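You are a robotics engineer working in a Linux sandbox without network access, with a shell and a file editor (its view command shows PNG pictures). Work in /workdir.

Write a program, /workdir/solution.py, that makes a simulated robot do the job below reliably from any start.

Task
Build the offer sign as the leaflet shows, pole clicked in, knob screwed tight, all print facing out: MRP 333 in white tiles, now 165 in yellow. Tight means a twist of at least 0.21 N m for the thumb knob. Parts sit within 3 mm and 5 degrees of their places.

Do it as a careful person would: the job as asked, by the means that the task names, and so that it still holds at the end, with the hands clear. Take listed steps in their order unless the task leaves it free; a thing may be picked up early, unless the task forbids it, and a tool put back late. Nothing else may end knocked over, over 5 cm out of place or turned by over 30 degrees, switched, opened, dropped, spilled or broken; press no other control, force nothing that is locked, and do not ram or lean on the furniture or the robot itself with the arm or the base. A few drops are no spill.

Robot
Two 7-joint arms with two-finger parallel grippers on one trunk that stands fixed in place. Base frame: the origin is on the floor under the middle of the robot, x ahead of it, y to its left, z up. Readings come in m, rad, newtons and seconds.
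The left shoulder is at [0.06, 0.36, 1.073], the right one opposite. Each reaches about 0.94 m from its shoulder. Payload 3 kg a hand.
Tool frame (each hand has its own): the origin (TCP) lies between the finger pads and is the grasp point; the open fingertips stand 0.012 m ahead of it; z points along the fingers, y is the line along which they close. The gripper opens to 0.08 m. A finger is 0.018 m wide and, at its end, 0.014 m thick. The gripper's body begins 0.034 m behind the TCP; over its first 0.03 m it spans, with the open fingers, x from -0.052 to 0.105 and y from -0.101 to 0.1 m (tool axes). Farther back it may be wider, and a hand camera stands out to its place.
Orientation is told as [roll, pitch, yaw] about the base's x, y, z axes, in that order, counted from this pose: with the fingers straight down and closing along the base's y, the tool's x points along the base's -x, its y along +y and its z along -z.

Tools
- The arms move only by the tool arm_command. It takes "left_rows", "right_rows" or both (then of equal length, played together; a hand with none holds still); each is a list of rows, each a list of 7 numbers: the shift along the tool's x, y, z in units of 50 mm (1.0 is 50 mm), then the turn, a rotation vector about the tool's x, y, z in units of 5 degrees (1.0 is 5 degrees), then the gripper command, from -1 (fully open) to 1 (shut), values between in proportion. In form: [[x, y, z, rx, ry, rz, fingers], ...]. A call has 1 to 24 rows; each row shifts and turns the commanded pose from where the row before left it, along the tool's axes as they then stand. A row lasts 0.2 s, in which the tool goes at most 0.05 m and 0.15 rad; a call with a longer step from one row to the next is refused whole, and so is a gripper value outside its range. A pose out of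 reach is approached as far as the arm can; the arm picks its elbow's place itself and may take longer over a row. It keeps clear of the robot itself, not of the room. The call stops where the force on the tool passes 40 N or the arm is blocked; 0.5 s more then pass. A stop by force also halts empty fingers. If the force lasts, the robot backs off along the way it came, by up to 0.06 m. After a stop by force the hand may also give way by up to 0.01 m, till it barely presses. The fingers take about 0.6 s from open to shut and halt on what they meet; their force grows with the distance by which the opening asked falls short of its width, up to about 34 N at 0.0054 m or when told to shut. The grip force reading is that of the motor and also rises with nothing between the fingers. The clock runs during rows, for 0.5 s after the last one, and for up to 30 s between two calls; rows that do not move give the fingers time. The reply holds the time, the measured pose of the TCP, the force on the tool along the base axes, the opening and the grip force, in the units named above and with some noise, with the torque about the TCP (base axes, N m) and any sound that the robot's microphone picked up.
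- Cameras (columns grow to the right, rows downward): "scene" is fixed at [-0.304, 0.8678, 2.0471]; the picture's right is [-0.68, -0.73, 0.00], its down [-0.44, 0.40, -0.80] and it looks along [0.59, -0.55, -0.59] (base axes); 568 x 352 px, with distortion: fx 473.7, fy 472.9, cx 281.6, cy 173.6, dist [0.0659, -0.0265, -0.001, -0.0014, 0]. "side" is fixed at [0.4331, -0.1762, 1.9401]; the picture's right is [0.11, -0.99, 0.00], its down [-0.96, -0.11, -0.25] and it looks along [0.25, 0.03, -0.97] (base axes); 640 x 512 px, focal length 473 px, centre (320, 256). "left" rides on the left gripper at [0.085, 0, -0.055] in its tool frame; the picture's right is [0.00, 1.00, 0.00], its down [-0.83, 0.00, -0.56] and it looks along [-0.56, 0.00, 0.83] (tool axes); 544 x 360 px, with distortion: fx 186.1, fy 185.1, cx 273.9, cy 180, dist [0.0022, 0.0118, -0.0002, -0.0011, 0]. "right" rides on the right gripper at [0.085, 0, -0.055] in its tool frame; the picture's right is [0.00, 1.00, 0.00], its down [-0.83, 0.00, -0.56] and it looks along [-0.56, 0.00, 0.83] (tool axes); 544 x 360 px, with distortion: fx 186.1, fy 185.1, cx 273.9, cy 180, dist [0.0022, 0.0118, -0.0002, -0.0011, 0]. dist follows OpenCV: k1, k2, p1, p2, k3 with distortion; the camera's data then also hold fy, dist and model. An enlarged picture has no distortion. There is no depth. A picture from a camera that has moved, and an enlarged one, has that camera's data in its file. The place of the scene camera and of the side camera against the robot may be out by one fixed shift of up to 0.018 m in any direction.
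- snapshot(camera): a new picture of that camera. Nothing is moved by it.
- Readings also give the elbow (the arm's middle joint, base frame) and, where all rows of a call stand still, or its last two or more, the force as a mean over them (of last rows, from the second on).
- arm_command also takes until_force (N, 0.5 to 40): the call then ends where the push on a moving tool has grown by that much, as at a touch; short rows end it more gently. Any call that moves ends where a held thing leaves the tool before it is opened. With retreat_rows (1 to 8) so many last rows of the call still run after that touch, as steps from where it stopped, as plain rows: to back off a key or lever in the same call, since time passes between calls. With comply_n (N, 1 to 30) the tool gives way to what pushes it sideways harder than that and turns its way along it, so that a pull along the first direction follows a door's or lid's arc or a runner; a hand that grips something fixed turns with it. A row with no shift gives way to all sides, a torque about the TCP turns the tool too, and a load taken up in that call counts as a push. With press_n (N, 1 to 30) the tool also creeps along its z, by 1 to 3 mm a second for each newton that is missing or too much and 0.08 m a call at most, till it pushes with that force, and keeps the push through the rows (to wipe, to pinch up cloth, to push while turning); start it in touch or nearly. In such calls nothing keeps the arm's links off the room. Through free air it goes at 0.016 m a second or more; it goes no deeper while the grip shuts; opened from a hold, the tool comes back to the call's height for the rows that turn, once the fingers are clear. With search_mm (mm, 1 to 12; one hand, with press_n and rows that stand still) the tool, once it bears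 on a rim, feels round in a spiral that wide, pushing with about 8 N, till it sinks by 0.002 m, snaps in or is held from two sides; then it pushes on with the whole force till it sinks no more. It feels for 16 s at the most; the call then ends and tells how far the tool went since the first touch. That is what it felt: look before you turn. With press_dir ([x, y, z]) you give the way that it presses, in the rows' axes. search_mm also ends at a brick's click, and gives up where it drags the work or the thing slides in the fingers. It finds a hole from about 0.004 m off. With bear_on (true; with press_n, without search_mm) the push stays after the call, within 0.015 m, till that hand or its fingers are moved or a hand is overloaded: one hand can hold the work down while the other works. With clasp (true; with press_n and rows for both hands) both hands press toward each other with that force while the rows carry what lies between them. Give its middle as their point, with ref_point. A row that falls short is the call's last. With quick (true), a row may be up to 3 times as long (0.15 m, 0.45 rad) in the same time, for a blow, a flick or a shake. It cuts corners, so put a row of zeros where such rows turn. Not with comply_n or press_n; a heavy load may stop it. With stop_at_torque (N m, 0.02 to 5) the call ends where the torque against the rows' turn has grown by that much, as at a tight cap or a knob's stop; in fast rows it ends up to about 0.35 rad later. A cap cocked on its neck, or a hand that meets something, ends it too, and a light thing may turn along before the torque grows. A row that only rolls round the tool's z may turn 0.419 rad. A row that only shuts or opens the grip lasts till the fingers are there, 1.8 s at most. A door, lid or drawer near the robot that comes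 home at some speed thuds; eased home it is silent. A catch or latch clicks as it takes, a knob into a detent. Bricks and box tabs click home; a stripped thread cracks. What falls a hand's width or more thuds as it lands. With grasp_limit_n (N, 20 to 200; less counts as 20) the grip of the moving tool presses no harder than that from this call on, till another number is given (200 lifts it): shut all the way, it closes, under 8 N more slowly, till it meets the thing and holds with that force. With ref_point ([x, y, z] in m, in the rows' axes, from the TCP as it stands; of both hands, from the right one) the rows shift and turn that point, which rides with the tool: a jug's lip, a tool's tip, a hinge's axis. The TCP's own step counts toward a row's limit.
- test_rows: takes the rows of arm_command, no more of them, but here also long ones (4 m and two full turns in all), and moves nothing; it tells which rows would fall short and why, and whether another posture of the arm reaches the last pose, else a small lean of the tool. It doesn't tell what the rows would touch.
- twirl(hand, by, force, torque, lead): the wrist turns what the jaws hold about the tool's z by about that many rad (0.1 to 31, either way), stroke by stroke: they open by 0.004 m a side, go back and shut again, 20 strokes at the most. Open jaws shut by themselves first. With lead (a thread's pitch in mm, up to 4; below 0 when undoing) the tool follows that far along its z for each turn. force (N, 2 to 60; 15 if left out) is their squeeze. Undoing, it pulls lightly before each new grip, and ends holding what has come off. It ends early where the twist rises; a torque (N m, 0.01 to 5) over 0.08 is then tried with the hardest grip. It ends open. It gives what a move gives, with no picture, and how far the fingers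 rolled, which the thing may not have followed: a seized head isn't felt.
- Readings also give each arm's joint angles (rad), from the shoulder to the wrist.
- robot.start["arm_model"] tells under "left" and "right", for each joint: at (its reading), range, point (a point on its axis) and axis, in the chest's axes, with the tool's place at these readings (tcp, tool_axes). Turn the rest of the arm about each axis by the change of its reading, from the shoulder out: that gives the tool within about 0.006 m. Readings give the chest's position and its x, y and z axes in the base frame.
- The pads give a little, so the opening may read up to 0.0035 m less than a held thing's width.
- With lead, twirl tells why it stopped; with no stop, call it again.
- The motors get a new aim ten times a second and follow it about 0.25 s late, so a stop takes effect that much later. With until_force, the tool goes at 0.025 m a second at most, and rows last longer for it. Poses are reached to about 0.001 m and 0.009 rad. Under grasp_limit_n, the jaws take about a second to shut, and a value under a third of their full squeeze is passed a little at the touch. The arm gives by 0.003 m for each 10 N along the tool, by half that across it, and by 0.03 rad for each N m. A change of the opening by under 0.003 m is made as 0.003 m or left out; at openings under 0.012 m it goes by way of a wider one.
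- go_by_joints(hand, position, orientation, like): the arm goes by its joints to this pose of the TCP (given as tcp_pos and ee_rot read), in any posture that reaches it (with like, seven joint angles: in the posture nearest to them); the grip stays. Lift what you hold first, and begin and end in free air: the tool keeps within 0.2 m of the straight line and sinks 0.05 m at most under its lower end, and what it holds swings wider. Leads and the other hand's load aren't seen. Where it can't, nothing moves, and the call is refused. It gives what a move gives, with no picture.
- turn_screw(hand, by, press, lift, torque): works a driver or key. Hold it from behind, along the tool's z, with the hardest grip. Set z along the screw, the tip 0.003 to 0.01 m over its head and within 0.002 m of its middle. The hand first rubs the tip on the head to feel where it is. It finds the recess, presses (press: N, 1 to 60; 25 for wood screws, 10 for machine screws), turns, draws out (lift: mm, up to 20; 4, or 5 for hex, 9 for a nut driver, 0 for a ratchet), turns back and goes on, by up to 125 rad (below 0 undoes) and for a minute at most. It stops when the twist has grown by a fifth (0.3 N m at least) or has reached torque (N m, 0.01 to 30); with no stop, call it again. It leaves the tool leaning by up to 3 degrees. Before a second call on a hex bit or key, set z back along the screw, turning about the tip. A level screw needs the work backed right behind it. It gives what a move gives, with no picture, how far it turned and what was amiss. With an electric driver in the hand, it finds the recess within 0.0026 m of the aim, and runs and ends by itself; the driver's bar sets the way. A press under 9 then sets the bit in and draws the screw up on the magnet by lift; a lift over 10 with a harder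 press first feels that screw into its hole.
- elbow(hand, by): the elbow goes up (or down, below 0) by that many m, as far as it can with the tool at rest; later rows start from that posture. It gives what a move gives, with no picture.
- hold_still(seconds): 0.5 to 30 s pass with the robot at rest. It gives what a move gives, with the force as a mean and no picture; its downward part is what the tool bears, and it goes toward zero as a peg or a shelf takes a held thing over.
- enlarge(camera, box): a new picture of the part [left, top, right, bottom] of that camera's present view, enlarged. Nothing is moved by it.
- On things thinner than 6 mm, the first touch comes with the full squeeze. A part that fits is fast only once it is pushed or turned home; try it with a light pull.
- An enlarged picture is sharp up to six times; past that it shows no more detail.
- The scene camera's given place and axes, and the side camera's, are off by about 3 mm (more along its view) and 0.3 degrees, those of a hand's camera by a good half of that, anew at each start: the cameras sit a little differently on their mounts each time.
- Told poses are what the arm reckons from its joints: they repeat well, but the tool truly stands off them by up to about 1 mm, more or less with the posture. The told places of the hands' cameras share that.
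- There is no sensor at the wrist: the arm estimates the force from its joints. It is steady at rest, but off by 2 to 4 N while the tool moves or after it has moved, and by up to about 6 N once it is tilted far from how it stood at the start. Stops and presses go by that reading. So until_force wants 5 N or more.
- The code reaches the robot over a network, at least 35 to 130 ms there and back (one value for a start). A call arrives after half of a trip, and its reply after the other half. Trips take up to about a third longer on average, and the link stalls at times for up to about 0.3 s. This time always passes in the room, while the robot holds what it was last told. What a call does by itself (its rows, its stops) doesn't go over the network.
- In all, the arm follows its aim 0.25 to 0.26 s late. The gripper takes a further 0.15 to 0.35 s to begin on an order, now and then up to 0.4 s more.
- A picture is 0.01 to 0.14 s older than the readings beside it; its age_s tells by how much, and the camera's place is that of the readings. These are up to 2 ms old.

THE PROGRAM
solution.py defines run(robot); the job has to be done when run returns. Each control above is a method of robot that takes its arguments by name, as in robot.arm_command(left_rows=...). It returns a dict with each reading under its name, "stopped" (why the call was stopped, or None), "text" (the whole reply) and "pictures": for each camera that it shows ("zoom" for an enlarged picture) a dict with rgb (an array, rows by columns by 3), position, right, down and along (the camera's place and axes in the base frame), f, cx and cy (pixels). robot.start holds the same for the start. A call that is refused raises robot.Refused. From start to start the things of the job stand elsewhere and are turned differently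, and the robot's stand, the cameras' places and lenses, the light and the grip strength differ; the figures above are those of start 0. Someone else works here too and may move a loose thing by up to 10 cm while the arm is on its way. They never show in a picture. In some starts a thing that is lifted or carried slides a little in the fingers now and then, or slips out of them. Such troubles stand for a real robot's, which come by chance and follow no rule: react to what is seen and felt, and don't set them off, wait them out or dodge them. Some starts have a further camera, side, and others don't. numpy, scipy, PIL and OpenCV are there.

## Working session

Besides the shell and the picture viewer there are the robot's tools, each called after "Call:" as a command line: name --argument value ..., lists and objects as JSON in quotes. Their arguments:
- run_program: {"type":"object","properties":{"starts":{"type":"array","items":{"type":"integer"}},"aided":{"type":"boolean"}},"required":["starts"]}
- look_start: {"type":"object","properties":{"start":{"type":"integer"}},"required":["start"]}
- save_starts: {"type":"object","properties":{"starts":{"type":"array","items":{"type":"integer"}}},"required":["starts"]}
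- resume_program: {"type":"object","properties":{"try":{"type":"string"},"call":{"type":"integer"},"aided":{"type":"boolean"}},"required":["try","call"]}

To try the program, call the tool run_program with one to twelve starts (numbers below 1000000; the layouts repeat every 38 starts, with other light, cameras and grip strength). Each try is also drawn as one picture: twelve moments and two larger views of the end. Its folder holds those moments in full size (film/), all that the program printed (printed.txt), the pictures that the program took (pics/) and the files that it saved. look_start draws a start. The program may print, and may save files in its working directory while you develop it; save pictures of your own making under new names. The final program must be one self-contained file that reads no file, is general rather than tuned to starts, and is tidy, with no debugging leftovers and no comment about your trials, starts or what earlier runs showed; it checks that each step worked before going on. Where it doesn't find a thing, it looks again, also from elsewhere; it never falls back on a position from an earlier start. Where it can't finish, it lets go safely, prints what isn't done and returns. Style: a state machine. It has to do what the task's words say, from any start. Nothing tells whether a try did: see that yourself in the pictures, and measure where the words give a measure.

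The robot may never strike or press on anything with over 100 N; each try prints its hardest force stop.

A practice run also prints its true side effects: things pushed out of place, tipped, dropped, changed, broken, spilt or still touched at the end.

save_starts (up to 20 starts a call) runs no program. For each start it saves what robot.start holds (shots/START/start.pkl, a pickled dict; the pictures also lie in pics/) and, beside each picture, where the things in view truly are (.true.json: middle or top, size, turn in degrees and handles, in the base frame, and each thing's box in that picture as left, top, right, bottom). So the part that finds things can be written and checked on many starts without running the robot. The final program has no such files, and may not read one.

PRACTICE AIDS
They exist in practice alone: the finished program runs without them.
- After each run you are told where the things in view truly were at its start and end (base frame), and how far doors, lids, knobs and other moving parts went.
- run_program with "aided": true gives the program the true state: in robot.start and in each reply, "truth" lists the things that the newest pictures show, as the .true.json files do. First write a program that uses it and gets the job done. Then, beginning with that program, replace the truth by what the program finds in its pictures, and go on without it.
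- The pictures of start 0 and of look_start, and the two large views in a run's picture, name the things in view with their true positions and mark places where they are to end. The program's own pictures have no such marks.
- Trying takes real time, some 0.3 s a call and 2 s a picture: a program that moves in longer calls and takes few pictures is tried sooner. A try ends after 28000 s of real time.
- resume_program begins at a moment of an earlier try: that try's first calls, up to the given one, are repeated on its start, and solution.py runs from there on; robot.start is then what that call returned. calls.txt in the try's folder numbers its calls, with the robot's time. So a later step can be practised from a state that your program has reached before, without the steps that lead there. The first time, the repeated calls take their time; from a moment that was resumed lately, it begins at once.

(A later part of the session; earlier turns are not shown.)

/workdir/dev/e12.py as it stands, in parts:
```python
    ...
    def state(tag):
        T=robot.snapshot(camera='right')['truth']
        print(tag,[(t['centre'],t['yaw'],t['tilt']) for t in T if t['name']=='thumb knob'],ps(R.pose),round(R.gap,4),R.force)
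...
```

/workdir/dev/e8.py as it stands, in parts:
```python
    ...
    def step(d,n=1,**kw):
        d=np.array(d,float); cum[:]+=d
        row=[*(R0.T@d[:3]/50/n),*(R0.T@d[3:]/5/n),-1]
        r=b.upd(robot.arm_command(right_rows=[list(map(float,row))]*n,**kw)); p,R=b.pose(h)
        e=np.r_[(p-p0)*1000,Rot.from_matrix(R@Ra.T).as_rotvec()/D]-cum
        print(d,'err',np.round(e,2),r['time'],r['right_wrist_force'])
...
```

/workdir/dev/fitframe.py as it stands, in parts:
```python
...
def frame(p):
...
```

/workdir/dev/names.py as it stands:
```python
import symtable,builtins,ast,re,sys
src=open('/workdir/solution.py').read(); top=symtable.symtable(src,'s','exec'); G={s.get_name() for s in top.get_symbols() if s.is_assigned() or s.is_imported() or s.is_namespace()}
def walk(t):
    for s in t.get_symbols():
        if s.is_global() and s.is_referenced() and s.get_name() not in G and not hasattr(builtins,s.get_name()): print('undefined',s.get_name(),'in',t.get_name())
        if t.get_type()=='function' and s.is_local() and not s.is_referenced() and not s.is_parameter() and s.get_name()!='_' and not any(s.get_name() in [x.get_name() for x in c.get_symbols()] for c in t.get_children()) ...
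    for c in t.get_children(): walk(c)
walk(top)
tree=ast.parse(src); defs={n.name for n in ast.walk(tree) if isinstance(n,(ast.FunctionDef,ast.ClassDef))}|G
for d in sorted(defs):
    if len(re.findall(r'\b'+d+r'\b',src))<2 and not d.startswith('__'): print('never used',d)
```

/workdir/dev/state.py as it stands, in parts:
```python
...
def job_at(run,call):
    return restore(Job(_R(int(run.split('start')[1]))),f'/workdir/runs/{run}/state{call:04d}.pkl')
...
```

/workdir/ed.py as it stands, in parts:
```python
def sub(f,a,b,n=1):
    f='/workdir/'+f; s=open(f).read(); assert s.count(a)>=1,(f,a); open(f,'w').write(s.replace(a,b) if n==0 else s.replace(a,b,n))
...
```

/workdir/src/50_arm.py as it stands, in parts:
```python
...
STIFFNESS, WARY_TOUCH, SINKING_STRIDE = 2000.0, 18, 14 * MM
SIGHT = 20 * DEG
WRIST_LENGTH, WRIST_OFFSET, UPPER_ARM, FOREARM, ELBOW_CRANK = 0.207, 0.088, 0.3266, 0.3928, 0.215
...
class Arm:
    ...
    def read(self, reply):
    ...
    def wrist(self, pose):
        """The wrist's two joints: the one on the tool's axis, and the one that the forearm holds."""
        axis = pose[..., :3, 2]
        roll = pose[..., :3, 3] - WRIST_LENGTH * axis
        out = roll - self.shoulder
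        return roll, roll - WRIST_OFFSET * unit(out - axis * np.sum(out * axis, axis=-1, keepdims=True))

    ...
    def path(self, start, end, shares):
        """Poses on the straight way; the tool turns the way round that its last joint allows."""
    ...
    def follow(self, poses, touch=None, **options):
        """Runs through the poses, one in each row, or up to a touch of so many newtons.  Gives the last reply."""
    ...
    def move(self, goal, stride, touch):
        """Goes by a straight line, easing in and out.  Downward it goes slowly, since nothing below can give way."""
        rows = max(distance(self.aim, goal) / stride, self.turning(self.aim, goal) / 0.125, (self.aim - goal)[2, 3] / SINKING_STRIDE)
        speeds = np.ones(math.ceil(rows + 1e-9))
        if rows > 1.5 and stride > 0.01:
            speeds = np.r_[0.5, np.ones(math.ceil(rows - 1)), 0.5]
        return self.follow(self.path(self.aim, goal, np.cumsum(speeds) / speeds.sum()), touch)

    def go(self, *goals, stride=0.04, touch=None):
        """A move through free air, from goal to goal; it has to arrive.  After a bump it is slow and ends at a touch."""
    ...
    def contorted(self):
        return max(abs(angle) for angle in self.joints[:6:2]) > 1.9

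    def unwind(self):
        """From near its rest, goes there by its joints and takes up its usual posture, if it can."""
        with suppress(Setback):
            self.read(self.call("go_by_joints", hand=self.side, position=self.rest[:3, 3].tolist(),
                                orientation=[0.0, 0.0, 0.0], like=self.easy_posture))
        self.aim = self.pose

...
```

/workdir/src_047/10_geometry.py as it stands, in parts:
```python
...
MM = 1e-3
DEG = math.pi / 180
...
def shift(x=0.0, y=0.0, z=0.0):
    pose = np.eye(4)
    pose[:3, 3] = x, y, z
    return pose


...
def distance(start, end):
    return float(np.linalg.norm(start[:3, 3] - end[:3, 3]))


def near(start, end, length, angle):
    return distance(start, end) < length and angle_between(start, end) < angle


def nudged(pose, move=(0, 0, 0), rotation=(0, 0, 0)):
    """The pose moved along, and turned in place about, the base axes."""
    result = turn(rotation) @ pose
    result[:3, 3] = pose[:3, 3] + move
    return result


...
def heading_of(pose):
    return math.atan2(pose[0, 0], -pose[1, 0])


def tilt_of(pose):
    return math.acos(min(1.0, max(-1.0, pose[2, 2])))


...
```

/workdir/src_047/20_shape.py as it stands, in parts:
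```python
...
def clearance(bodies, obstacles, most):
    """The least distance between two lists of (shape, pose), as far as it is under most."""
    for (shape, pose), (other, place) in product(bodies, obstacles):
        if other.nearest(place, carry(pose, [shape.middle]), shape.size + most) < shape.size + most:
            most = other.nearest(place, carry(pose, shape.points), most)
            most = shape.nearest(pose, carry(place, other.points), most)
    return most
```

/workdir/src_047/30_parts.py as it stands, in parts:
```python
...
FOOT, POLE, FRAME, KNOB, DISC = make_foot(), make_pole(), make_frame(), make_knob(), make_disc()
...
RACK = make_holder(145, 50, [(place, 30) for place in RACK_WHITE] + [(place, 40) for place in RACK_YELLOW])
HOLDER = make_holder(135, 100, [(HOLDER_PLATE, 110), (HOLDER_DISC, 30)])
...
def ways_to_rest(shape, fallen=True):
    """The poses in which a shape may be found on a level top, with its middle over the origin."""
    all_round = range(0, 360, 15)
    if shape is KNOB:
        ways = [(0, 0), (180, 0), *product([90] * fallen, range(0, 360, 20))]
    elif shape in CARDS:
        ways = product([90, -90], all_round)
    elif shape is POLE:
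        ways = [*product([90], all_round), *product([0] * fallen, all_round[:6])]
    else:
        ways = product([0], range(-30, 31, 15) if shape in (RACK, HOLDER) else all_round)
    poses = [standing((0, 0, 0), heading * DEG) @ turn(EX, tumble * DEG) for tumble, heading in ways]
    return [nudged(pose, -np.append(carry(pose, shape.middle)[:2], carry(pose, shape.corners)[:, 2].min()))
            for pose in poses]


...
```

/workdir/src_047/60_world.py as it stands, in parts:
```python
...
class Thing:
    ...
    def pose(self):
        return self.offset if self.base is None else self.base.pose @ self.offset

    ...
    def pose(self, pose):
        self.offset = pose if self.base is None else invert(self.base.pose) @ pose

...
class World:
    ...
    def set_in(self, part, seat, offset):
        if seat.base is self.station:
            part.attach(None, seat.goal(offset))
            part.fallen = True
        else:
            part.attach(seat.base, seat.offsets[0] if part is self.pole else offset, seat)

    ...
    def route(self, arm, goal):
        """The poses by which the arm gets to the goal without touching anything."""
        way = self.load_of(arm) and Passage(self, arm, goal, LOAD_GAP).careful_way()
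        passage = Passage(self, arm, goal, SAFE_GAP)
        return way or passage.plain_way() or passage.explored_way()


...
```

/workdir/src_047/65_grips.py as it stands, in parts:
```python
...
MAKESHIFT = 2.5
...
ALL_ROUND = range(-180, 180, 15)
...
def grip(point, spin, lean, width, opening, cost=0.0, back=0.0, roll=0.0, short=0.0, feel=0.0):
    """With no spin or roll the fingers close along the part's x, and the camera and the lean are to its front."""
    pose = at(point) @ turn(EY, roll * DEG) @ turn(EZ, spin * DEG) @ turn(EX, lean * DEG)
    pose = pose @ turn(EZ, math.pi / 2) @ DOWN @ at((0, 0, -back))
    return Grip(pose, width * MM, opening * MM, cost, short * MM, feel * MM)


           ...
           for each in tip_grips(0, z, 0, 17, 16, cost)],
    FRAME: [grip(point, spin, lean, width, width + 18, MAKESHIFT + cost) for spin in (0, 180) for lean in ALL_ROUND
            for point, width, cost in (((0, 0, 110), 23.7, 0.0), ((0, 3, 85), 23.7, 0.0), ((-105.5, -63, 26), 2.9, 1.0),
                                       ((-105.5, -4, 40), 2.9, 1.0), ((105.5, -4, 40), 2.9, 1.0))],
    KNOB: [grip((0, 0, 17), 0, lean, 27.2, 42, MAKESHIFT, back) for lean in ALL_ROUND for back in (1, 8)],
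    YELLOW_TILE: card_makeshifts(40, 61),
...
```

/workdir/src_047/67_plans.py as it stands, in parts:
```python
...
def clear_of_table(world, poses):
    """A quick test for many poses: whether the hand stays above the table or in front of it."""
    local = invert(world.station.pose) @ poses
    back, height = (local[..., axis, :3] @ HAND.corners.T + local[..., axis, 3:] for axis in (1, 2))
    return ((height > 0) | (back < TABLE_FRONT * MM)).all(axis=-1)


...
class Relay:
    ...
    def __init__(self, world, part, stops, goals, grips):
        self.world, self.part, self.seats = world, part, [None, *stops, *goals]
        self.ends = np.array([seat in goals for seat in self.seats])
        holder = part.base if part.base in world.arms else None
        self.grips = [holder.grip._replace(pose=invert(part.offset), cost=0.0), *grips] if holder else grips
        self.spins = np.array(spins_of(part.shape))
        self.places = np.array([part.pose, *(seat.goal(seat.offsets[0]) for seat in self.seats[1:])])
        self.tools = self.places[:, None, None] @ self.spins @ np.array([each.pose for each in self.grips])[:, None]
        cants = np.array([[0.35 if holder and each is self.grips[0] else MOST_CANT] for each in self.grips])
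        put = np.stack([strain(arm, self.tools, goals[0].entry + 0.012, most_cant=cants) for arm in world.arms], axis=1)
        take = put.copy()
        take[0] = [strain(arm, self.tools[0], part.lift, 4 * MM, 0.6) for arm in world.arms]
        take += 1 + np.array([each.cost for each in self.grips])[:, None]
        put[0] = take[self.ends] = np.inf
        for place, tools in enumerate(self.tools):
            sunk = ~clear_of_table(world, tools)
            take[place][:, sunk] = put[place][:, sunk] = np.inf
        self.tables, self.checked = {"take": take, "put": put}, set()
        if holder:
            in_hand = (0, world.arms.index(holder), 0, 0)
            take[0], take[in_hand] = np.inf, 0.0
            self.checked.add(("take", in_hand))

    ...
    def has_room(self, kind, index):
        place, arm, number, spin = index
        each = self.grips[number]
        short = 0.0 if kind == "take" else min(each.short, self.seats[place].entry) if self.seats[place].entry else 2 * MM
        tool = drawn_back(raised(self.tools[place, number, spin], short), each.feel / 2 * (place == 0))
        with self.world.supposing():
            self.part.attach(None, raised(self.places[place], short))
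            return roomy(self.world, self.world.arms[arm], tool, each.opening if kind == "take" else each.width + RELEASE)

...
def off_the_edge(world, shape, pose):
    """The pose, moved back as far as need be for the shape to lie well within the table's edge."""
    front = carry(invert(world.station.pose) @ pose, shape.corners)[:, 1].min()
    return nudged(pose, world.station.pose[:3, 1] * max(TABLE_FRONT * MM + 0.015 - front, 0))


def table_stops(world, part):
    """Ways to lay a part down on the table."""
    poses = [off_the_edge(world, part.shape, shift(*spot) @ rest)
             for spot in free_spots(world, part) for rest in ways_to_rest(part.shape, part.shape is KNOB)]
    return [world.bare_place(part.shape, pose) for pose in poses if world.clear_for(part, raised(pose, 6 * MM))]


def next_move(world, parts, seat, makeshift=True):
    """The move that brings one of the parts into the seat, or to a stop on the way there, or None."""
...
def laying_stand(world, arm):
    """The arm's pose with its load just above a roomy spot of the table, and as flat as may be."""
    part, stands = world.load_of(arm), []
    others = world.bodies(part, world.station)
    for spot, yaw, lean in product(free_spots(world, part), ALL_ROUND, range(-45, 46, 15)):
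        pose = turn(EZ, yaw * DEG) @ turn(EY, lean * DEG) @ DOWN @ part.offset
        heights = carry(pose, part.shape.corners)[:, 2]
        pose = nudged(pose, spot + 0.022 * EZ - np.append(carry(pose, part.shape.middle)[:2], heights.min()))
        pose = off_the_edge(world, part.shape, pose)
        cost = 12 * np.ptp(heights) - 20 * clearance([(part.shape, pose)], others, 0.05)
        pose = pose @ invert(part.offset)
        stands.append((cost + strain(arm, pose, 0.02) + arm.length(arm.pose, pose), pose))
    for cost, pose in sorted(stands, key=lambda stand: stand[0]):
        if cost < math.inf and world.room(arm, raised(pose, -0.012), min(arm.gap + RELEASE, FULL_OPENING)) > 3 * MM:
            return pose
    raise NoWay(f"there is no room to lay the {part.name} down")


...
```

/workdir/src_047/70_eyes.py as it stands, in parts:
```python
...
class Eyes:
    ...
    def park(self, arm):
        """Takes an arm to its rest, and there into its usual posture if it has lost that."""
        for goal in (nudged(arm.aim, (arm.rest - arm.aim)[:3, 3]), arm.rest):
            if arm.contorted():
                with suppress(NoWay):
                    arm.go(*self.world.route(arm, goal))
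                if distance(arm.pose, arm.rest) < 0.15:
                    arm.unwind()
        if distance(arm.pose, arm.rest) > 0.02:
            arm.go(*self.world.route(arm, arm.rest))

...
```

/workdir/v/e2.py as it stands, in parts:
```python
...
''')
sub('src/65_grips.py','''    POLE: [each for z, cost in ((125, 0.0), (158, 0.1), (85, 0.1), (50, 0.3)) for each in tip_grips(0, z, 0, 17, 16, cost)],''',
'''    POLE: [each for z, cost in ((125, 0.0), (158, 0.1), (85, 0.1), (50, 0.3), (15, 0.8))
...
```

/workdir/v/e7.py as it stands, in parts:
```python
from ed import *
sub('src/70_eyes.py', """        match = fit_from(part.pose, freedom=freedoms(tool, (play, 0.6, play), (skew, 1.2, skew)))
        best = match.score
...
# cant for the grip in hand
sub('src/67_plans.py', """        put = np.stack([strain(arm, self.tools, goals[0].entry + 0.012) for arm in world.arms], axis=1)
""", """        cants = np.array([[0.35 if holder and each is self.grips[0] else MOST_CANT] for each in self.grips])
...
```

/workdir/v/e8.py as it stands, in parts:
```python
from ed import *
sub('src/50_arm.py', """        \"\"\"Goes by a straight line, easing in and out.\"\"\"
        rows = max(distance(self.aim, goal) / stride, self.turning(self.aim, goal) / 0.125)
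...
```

View /workdir/v/m.png

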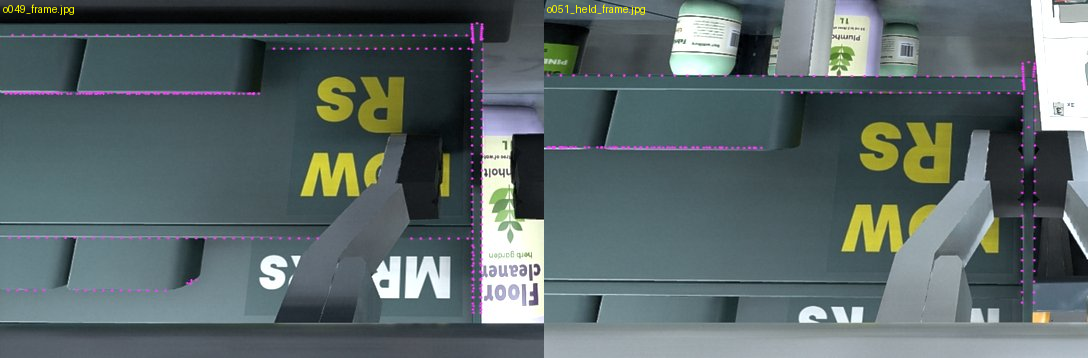

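```bash
cd /workdir && cat > v/e9.py <<'EOF'
from ed import *
sub('src/30_parts.py', """    else:
        ways = product([0], range(-30, 31, 15) if shape in (RACK, HOLDER) else all_round)
""", """    elif shape is FRAME:
        ways = product([0, *[-90] * fallen], all_round)
    else:
        ways = product([0], range(-30, 31, 15) if shape in (RACK, HOLDER) else all_round)
""")
sub('src/65_grips.py', """    FRAME: [grip(point, spin, lean, width, width + 18, MAKESHIFT + cost) for spin in (0, 180) for lean in ALL_ROUND
            for point, width, cost in (((0, 0, 110), 23.7, 0.0), ((0, 3, 85), 23.7, 0.0), ((-105.5, -63, 26), 2.9, 1.0),
                                       ((-105.5, -4, 40), 2.9, 1.0), ((105.5, -4, 40), 2.9, 1.0))],
""", """    FRAME: [grip(point, spin, lean, 23.7, 42, MAKESHIFT)
            for point, spin, lean in product(((0, 0, 110), (0, 3, 85)), (0, 180), ALL_ROUND)]
           + [grip(point, spin, lean, 2.9, 21, MAKESHIFT + 1, short=math.inf)
              for point, spin, lean in product(((-105.5, -63, 26), (-105.5, -4, 40), (105.5, -4, 40)), (0, 180), ALL_ROUND)],
""")
sub('src/67_plans.py', """        for place, tools in enumerate(self.tools):
            sunk = ~clear_of_table(world, tools)
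            take[place][:, sunk] = put[place][:, sunk] = np.inf
""", """        for place, (tools, seat) in enumerate(zip(self.tools, self.seats)):
            sunk = ~clear_of_table(world, tools)
            take[place][:, sunk] = put[place][:, sunk] = np.inf
            if seat and seat.entry:
                put[place][:, [each.short > seat.entry for each in self.grips]] = np.inf
""")
sub('src/67_plans.py', """        short = 0.0 if kind == "take" else min(each.short, self.seats[place].entry) if self.seats[place].entry else 2 * MM
""", """        short = 0.0 if kind == "take" else each.short if self.seats[place].entry else 2 * MM
""")
sub('src/67_plans.py', """    poses = [off_the_edge(world, part.shape, shift(*spot) @ rest)
             for spot in free_spots(world, part) for rest in ways_to_rest(part.shape, part.shape is KNOB)]
""", """    rests = ways_to_rest(part.shape, part.shape is KNOB or part.shape is FRAME and tilt_of(part.pose) > 45 * DEG)
    poses = [off_the_edge(world, part.shape, shift(*spot) @ rest) for spot in free_spots(world, part) for rest in rests]
""")
sub('src/67_plans.py', """just above a roomy spot of the table, and as flat as may be.""", """just above a roomy spot of the table: the frame upright, any other part flat.""")
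sub('src/67_plans.py', """        cost = 12 * np.ptp(heights) - 20 * clearance([(part.shape, pose)], others, 0.05)
""", """        cost = 3 * tilt_of(pose) if part.shape is FRAME else 12 * np.ptp(heights)
        cost -= 20 * clearance([(part.shape, pose)], others, 0.05)
""")
# rows never longer than a row may be
sub('src/50_arm.py', """        speeds = np.ones(math.ceil(rows + 1e-9))
        if rows > 1.5 and stride > 0.01:
            speeds = np.r_[0.5, np.ones(math.ceil(rows - 1)), 0.5]
        return self.follow(self.path(self.aim, goal, np.cumsum(speeds) / speeds.sum()), touch)
""", """        for rows in rows * np.array([1, 1.5, 3]):
            eased = rows > 1.5 and stride > 0.01
            speeds = np.r_[0.5, np.ones(math.ceil(rows - 1)), 0.5] if eased else np.ones(math.ceil(rows + 1e-9))
            poses = self.path(self.aim, goal, np.cumsum(speeds) / speeds.sum())
            if all(near(*step, *LONGEST_ROW) for step in zip([self.aim, *poses], poses)):
                break
        return self.follow(poses, touch)
""")
sub('src/50_arm.py', "SIGHT = 20 * DEG", "LONGEST_ROW = 0.049, 0.148\nSIGHT = 20 * DEG")
sub('src/70_eyes.py', """        for goal in (nudged(arm.aim, (arm.rest - arm.aim)[:3, 3]), arm.rest):
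            if arm.contorted():
                with suppress(NoWay):
                    arm.go(*self.world.route(arm, goal))
                if distance(arm.pose, arm.rest) < 0.15:
                    arm.unwind()
""", """        def off_rest():
            return arm.wrist(arm.rest)[0] - arm.wrist(arm.aim)[0]

        for goal in (nudged(arm.aim, off_rest()), arm.rest):
            if arm.contorted():
                with suppress(NoWay):
                    arm.go(*self.world.route(arm, goal))
                if np.linalg.norm(off_rest()) < 0.15:
                    arm.unwind()
""")
EOF
PYTHONPATH=. python3 v/e9.py; grep -n "def near" -A3 src/10_geometry.py; grep -n "short" src/90_job.py | cut -c1-150
cat > v/t244.py <<'EOF'
exec(open('/workdir/dev/state.py').read())
import time
for call in (169,210):
    job=job_at('047_start244',call); w=job.world; w.frame.sure=True
    job.step=job.steps[1]
    for k in range(4):
        t=time.time(); m=next_move(w,[w.frame],job.step.seat)
        if not m: print(call,'none',time.time()-t); break
        g=m.seat.goal(m.offset)
        print(call,m.arm.side,'cost %.2f'%m.cost,'grip',m.grip.pose[:3,3]/MM,m.grip.pose[:3,2],'w',m.grip.width/MM,'->',m.seat.base.name,g[:3,3],'tilt %.0f head %.0f'%(tilt_of(g)/DEG,heading_of(g)/DEG),'%.0fs'%(time.time()-t))
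        w.set_in(m.part,m.seat,m.offset)
        if m.seat is job.step.seat: break
EOF
python3 v/t244.py
```

```text
53:def near(start, end, length, angle):
54-    return distance(start, end) < length and angle_between(start, end) < angle
55-
56-
211:        """Lowers the open fingers to a pose, or to a touch just short of it.  Gives whether they got there."""
279:            if self.eyes.hidden(base, both) or part.shape is not FRAME and (not each.short or self.setbacks[self.step]):
302:        end = min(each.short, seat.entry)
169 right cost 6.19 grip [-105.5  -63.    26. ] [ 0.    0.71 -0.71] w 2.9 -> station [ 0.76 -0.7   0.88] tilt 0 head -45 0s
169 right cost 1.19 grip [  0.   0. 110.] [ 0.    0.16 -0.99] w 23.7 -> pole [ 0.77 -0.09  0.94] tilt 0 head 2 0s
210 right cost 10.77 grip [-105.5  -63.    26. ] [ 0.  1. -0.] w 2.9 -> station [ 0.78 -0.73  0.89] tilt 90 head 120 1s
210 right cost 6.22 grip [-105.5  -63.    26. ] [ 0.    0.71 -0.71] w 2.9 -> station [ 0.76 -0.7   0.88] tilt 0 head -45 0s
210 right cost 1.19 grip [  0.   0. 110.] [ 0.    0.16 -0.99] w 23.7 -> pole [ 0.77 -0.09  0.94] tilt 0 head 2 0s
```

```bash
cd /workdir && ls runs | tail -30 && cat mkres.py && cat build.py
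```

```text
043_start196
043_start197
043_start198
043_start200
044_start228
044_start229
044_start230
044_start231
044_start232
044_start233
044_start234
044_start235
044_start236
044_start237
044_start238
044_start239
045_start233
046_start233
047_start240
047_start241
047_start242
047_start243
047_start244
047_start245
047_start246
047_start247
047_start248
047_start249
047_start250
047_start251
"""python3 mkres.py RUN:CALL:STEPS ... [dev/extras...]: builds solution.py to resume at any of these and stop once STEPS steps are done"""
import sys,subprocess
cases=[(r,int(c),int(n)) for r,c,n in (a.split(':') for a in sys.argv[1:] if ':' in a)]
open('/workdir/dev/_r.py','w').write(f'''
def run(robot):
    def off(case):
        d=_pickle.load(open('/workdir/runs/%s/state%04d.pkl'%case[:2],'rb'))
        return sum(np.linalg.norm(a['pose'][:3,3]-robot.start[a['side']+'_tcp_pos']) for a in d['arms'])
    name,call,n=min({cases},key=off)
    job=resume(robot,int(name.split("start")[1].split("_")[0]),'/workdir/runs/%s/state%04d.pkl'%(name,call),call)
    inner=job.choose
    def choose():
        return None if n<11 and sum(map(job.done,job.steps))>=n else inner()
    job.choose=job.calibrate=choose; job.run()
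''')
subprocess.run(['python3','build.py','dev/trace.py',*[a for a in sys.argv[1:] if ':' not in a],'dev/_r.py'])
import sys,glob
extra=sys.argv[1:]
text=''.join(open(f).read() for f in sorted(glob.glob('/workdir/src/*.py')))+''.join('\n\n'+open(f).read() for f in extra)
compile(text,'solution.py','exec'); open('/workdir/solution.py','w').write(text); print(len(text.split('\n')),'lines')
```

```bash
cd /workdir && ls runs/047_start244 | grep state | head -40; python3 mkres.py 047_start244:169:2 && python3 dev/names.py; cat dev/trace.py
```

```text
state0004.pkl
state0010.pkl
state0016.pkl
state0023.pkl
state0028.pkl
state0033.pkl
state0037.pkl
state0071.pkl
state0076.pkl
state0090.pkl
state0096.pkl
state0110.pkl
state0115.pkl
state0138.pkl
state0139.pkl
state0155.pkl
state0169.pkl
state0197.pkl
state0210.pkl
state0212.pkl
state0224.pkl
state0226.pkl
state0238.pkl
state0240.pkl
state0293.pkl
state0295.pkl
state0307.pkl
state0309.pkl
state0321.pkl
state0323.pkl
state0366.pkl
state0368.pkl
3060 lines
unused side in finger_marks
unused grain in gradients
unused grad_x in edge_map
unused grad_y in edge_map
unused points in exposure
unused rough in find
unused level in find
unused blurs in fit
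unused feet in relief
unused ring in scatter
unused grip in follow
unused side in calibrate
unused forearm in room
unused top in detours
unused back in detours
unused cants in __init__
unused base in store_stops
unused others in free_spots
unused gaps in free_spots
unused rests in table_stops
unused grips in next_move
unused kinds in next_move
unused points in fishing_move
unused band in survey
unused taken in candidates
unused t in snap
unused key in truth_error
unused code in save
import time as _time, pickle as _pickle
from PIL import Image
np.set_printoptions(precision=1,suppress=True,linewidth=200)
_log=open('log.txt','w'); _S={'calls':0,'truth':[],'time':0,'n':0,'t0':_time.time()}
def log(*a): print(*a,file=_log,flush=True)
def ps(T): return '[%.1f %.1f %.1f] h%.1f t%.1f'%(*T[:3,3]/MM,heading_of(T)/DEG,tilt_of(T)/DEG)
def snap(name,views,items,gain=1.5):
    ims=[]
    for view in views:
        im=np.clip(view.rgb*float(gain),0,255).astype(np.uint8).copy()
        for shape,pose in items:
            p,t=shape.outline(pose,view.eye); s=view.sees(p,items)
            for u in view.project(p[s])[0]: cv2.circle(im,(int(round(u[0]*16)),int(round(u[1]*16))),10,(255,60,255),-1,cv2.LINE_AA,4)
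        ims.append(cv2.resize(im,(544,358)) if im.shape[:2]!=(358,544) else im)
    _S['n']+=1; f=f'o{_S["n"]:03d}_{name.replace(" ","_")}.jpg'; Image.fromarray(np.hstack(ims)).save(f,quality=85); return f[:4]
_call=Arm.call
def call(self,control,**k):
    _S['calls']+=1; r=_call(self,control,**k); _S['time']=r.get('time',_S['time'])
    if r.get('truth'): _S['truth']=r['truth']
    extra=[l for l in r.get('text','').split('\n') if l.startswith(('heard','stopped','fingers rolled'))]
    _S['text']=[l for l in r.get('text','').split('\n') if not l.startswith(('left_','right_','time','chest'))]
    if 'left_joint angles' in r: _S['q']={h:r[h+'_joint angles'] for h in('left','right')}
    extra=[l.replace('the force on the tool changed by as much as was asked','touch')[:60] for l in extra]
    if extra: log('      ',self.side,control,'#%d'%_S['calls'],extra,r.get(self.side+'_wrist_force'),r.get(self.side+'_finger_gap'))
    return r
Arm.call=call
def truth_error(thing,pose):
    key={'foot':'sign foot','pole':'sign pole','frame':'sign frame','knob':'thumb knob','disc':'offer disc','tile rack':'tile holder','parts holder':'sign parts holder'}.get(thing.name,thing.name).split()
    m=carry(pose,thing.shape.middle); c=[t for t in _S['truth'] if all(k in t['name'] for k in key) and 'centre' in t]
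    if not c: return ''
    t=min(c,key=lambda t:np.linalg.norm(m-t['centre'])); return ' err %s h%.0f tilt%s'%((m-t['centre'])/MM,wrapped(heading_of(pose)-(t.get('yaw',0)+90)*DEG)/DEG,t.get('tilt'))
_fit=fit
def fit(*a,**k):
    _S['fit']=_fit(*a,**k); _S.setdefault('scores',[]).append(_S['fit'].score); return _S['fit']
_measure=Eyes.measure
def measure(self,thing,views,freedom):
    before=thing.pose; ok=_measure(self,thing,views,freedom); m=_S['fit']
    f=snap(thing.name,views,[(thing.shape,m.pose)])
    log('     ',f,'fit',thing.name,'%.2f'%m.score,'moved',(carry(m.pose,thing.shape.middle)-carry(before,thing.shape.middle))/MM,'%.1fdeg'%(angle_between(before,m.pose)/DEG),truth_error(thing,m.pose),'' if ok else 'FAILED'); return ok
Eyes.measure=measure
_observe_load=Eyes.observe_load
def observe_load(self,arm,views):
    thing=self.world.load_of(arm); before=thing.pose; _S['scores']=[]
    try: _observe_load(self,arm,views)
    finally:
        f=snap('held '+thing.name,views,[thing.body]); sc=_S['scores']
        log('     ',f,'held',thing.name,len(views),'%.2f/%.2f/%.2f'%(sc[0],max(sc[1:-1]),sc[-1]),'moved',(thing.middle-carry(before,thing.shape.middle))/MM,'%.1fdeg'%(angle_between(before,thing.pose)/DEG),truth_error(thing,thing.pose))
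_stud=Eyes.centre_on_stud
def centre_on_stud(self,views):
    before=self.world.frame.pose; _stud(self,views); m=_S['fit']
    log('     ',snap('stud',views,[(STUD,m.pose)]),'stud %.2f'%m.score,(m.pose-before@invert(at(FRAME_ON_POLE)))[:3,3]/MM)
Eyes.centre_on_stud=centre_on_stud
_side=Eyes.side_view
def side_view(self,holder,seat):
    v=_side(self,holder,seat); a=self.world.other(holder)
    if v is None: log('      NO SIDE VIEW %.2f'%_S['fit'].score); return v
    f=snap('side '+seat.base.name,[v],[seat.base.body]); d=seat.mouth-v.eye
    log('     ',f,'side %.2f'%_S['fit'].score,'bias',(v.eye-a.camera()[:3,3])/MM,'span %.0f slant %.0f yaw %.0f'%(np.linalg.norm(d)/MM,math.degrees(math.acos(-unit(d)[2])),math.degrees(math.atan2(d[1],d[0])))); return v
Eyes.side_view=side_view
Eyes.observe_load=observe_load
_press=Arm.press
def press(self,force,**k):
    z=self.pose[:3,3].copy(); _press(self,force,**k); log('      press',force,k,(self.pose[:3,3]-z)/MM,_S['text'])
Arm.press=press
_go=Arm.go
def go(self,*goals,**k):
    try: _go(self,*goals,**k)
    except Setback:
        g=goals[-1]; log('      go failed',self.side,g[:3,3]/MM,'miss',(self.pose[:3,3]-g[:3,3])/MM,'%.1fdeg'%(angle_between(self.pose,g)/DEG),'spare %.0f twist %.0f swing'%(self.spare_reach(g)/MM,self.twist(g)/DEG),swing_of(g)/DEG,'q',np.round(_S['q'][self.side],2).tolist()); raise
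Arm.go=go
_find=Eyes.find
def find_(self,thing,spots,views):
    t0=_time.time(); m=_find(self,thing,spots,views)
    if thing.shape in(KNOB,*CARDS,POLE):
        _S['nf']=_S.get('nf',0)+1; w=self.world
        _pickle.dump({'name':thing.name,'spots':spots,'views':[(v.rgb,v.camera,v.focal,v.centre+.5,v.white,v.blockers[0][1]) for v in views],'others':[(t.name,t.pose) for t in w.things if t.known and t not in w.family(thing)],'truth':_S['truth']},open('find%02d.pkl'%_S['nf'],'wb'))
    if m.pose is None: log('      find',thing.name,'nothing'); return m
    f=snap('find '+thing.name,views[-2:],[(self.world.whole(thing),m.pose)])
    log('     ',f,'find',thing.name,'%.2f'%m.score,ps(m.pose),truth_error(thing,m.pose),'%.0fs'%(_time.time()-t0)); return m
Eyes.find=find_
_look_for=Eyes.look_for
def look_for(self,thing,*a):
    ok=_look_for(self,thing,*a)
    if ok or _S['fit'].score>.25: log('      look_for',thing.name,ok,'%.2f'%_S['fit'].score,truth_error(thing,_S['fit'].pose))
    return ok
Eyes.look_for=look_for
def _traced(name):
    inner=getattr(Job,name)
    def outer(self,*a):
        note=''
        if name=='approach':
            m=self.move; z=(m.part.pose@m.grip.pose)[:3,2]; note='%s %s %s lean %.0f cost %.2f -> %s'%(m.arm.side,m.part.name,m.part.digit or '',math.degrees(math.acos(min(1,-z[2]))),m.cost,m.seat.base.name if m.seat else 'FISH')+(' MAKESHIFT at %s y%s z%s w%.0f put lean %.0f'%(m.grip.pose[:3,3]/MM,m.grip.pose[:3,1],m.grip.pose[:3,2],m.grip.width/MM,math.degrees(math.acos(min(1,-(m.seat.goal(m.offset)@m.grip.pose)[2,2]))) if m.seat else 0) if m.grip.cost>2 else '')
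        if name=='search': note=a[0].name
        if name=='drag': note=self.pull/MM
        if name not in('choose','secure','plan_move'): log('#%d %.0fs/%.0fs'%(_S['calls'],_S['time'],_time.time()-_S['t0']),name,note)
        if name=='choose':
            _S['saves']=_S.get('saves',{}); _S['saves'][_S['calls']]=1; save(self,'state%04d.pkl'%_S['calls'])
        try: r=inner(self,*a)
        except Setback as e: log('   SETBACK',e,'height %.1f'%(self.height()/MM) if name=='insert' else ''); raise
        except Exception: log('   CRASH',__import__('traceback').format_exc()); raise
        if name=='grasp': log('      gap %.1f'%(self.move.arm.gap/MM))
        if name in('insert','start_knob'): log('      height %.1f'%(self.height()/MM),self.move.arm.force)
        if name=='read_tiles': log('      ',[t.digit for t in self.world.tiles])
        if name=='verify': p=self.world.occupant(self.step.seat); a,b,c=p.seat.misfit(p.offset); log('      misfit %.1f %.1f %.1f'%(a/MM,b/MM,c/DEG))
        return r
    outer.__name__=name; setattr(Job,name,outer)
for _n in 'calibrate choose survey search read_tiles plan_pull plan_move approach grasp drag carry align insert start_knob click release lay_down secure tighten press_home verify inspect recover give_up finish'.split():
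    if hasattr(Job,_n): _traced(_n)
_tumble=tumble
def tumble(shape,poses,views,others,chance):
    t0=_time.time(); ms=_tumble(shape,poses,views,others,chance); thing=_S['sought']; w=_S['world']; _S['nt']=_S.get('nt',0)+1
    _pickle.dump({'name':thing.name,'digit':thing.digit,'far':len(poses)>20000,'target':_S['target'],'first':poses[0],'views':[(v.rgb,v.camera,v.focal,v.centre+.5,v.white,v.blockers[0][1]) for v in views],'others':[(t.name,t.pose) for t in w.things if t.known and t is not thing],'truth':_S['truth']},open('tum%02d.pkl'%_S['nt'],'wb'))
    if not ms: log('      tumble nothing'); return ms
    f=snap('tumble '+thing.name,views,[(shape,ms[0].pose)])
    log('     ',f,'tum%02d'%_S['nt'],'far' if len(poses)>20000 else 'close',len(views),' '.join('%.2f'%m.score for m in ms[:4]),'at',carry(ms[0].pose,shape.middle)/MM,'y',ms[0].pose[:3,1],'z',ms[0].pose[:3,2],truth_error(thing,ms[0].pose),'%.0fs'%(_time.time()-t0)); return ms
_examine=Eyes.examine
def examine(self,part,pose):
    _S.update(sought=part,world=self.world,target=carry(pose,part.shape.middle)); return _examine(self,part,pose)
Eyes.examine=examine
_look_round=Eyes.look_round
def look_round(self,part,target):
    _S.update(sought=part,world=self.world,target=target); ok=_look_round(self,part,target)
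    log('      look_round',ok,'%.2f'%_S['fit'].score,truth_error(part,part.pose) if ok else ''); return ok
Eyes.look_round=look_round
_replan=Job.replan
def replan(self):
    r=_replan(self); log('      replan',r,self.move.seat and self.move.seat.base.name,'cost %.2f'%self.move.cost); return r
Job.replan=replan
def save(job,f):
    w=job.world; seats=[s.seat for s in job.steps]
    if any(w.load_of(a) for a in job.arms): return
    code=lambda s:None if s is None else seats.index(s) if s in seats else (w.things.index(s.base),s.offsets[0],s.entry/MM,s.tip/MM)
    _pickle.dump({'things':[dict(vars(t),shape=None,base=w.things.index(t.base) if t.base else None,seat=code(t.seat)) for t in w.things],
      'arms':[{k:v for k,v in vars(a).items() if k not in('robot','grip')} for a in job.arms],'job':{k:getattr(job,k) for k in('foot_placed','knob_sought','drags')}},open(f,'wb'))
def restore(job,f):
    d=_pickle.load(open(f,'rb')); w=job.world; seats=[s.seat for s in job.steps]
    for t,v in zip(w.things,d['things']):
        s=v['seat']; vars(t).update(v,shape=t.shape,base=None if v['base'] is None else w.things[v['base']],seat=None if s is None else seats[s] if isinstance(s,int) else Seat(w.things[s[0]],t.shape,*s[1:]))
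    for a,v in zip(job.arms,d['arms']): vars(a).update(v)
    vars(job).update(d['job']); return job
def resume(robot,start,f,call):
    robot.start=_pickle.load(open(f'/workdir/shots/{start%38}/start.pkl','rb')); job=restore(Job(robot),f); job.calibrate=job.choose; _S['calls']=call; return job
_route0=World.route
def route0(self,arm,goal):
    way=_route0(self,arm,goal)
    if self.load_of(arm): log('      way',[(carry(invert(self.station.pose),p[:3,3])/MM).round(0).astype(int).tolist() for p in [arm.aim,*way]])
    return way
World.route=route0
```

Call:
resume_program --try "047_start244" --call 169 --aided true

```text
start 244: the program ran to its end; ended at 414 s after 57 calls; force stops 0; side effects: none; picture: runs/048_start244/film.png
truly, at the start (base frame, m): sign foot middle [0.766, -0.12, 0.9], turned -87.0 degrees; sign frame middle [0.814, -0.353, 0.944], turned -90.0 degrees; name plate middle [0.695, -0.305, 0.906], turned -90.0 degrees; offer disc middle [0.715, -0.415, 0.929], turned -90.0 degrees; white number three tile middle [0.702, 0.299, 0.905], turned -90.0 degrees; white number three tile middle [0.702, 0.185, 0.905], turned -90.0 degrees; white number three tile middle [0.702, 0.071, 0.905], turned -90.0 degrees; yellow number one tile middle [0.758, 0.185, 0.914], turned -90.0 degrees; yellow number six tile middle [0.758, 0.071, 0.914], turned -90.0 degrees; yellow number five tile middle [0.758, 0.299, 0.914], turned -90.0 degrees; sign pole middle [0.85, -0.493, 0.974], turned -90.0 degrees; thumb knob middle [0.925, -0.459, 0.888], turned -80.0 degrees; white number two tile middle [0.702, 0.128, 0.905], turned -90.0 degrees; white number eight tile middle [0.702, 0.242, 0.905], turned -90.0 degrees; yellow number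 eight tile middle [0.758, 0.128, 0.914], turned -90.0 degrees; number tile holder middle [0.73, 0.185, 0.887], turned -90.0 degrees
truly, at the end (base frame, m): sign foot middle [0.725, -0.094, 0.9], turned -89.0 degrees; sign frame middle [0.737, -0.095, 1.002], turned -88.0 degrees; name plate middle [0.695, -0.305, 0.906], turned -90.0 degrees; offer disc middle [0.715, -0.415, 0.929], turned -90.0 degrees; white number three tile middle [0.702, 0.299, 0.905], turned -90.0 degrees; white number three tile middle [0.702, 0.185, 0.905], turned -90.0 degrees; white number three tile middle [0.702, 0.071, 0.905], turned -90.0 degrees; yellow number one tile middle [0.758, 0.185, 0.914], turned -90.0 degrees; yellow number six tile middle [0.758, 0.071, 0.914], turned -90.0 degrees; yellow number five tile middle [0.758, 0.299, 0.914], turned -90.0 degrees; sign pole middle [0.767, -0.093, 0.979], turned 2.0 degrees; thumb knob middle [0.928, -0.458, 0.888], turned -80.0 degrees; yellow number eight tile middle [0.758, 0.128, 0.914], turned -90.0 degrees; white number two tile middle [0.702, 0.128, 0.905], turned -90.0 degrees; sponge middle [0.935, -0.31, 0.892]; number tile holder middle [0.73, 0.185, 0.887], turned -90.0 degrees
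truly, parts that move: spray bottle trigger turns from 0 (shut) to 20 (open) degrees: -0 at the start, -0 to -0 on the way, -0 at the end
Not done: knob screwed tight; yellow 1 in the now row; yellow 6 in the now row; yellow 5 in the now row; white 3 in the MRP row; white 3 in the MRP row; white 3 in the MRP row; name plate in the frame; disc in the frame.
```

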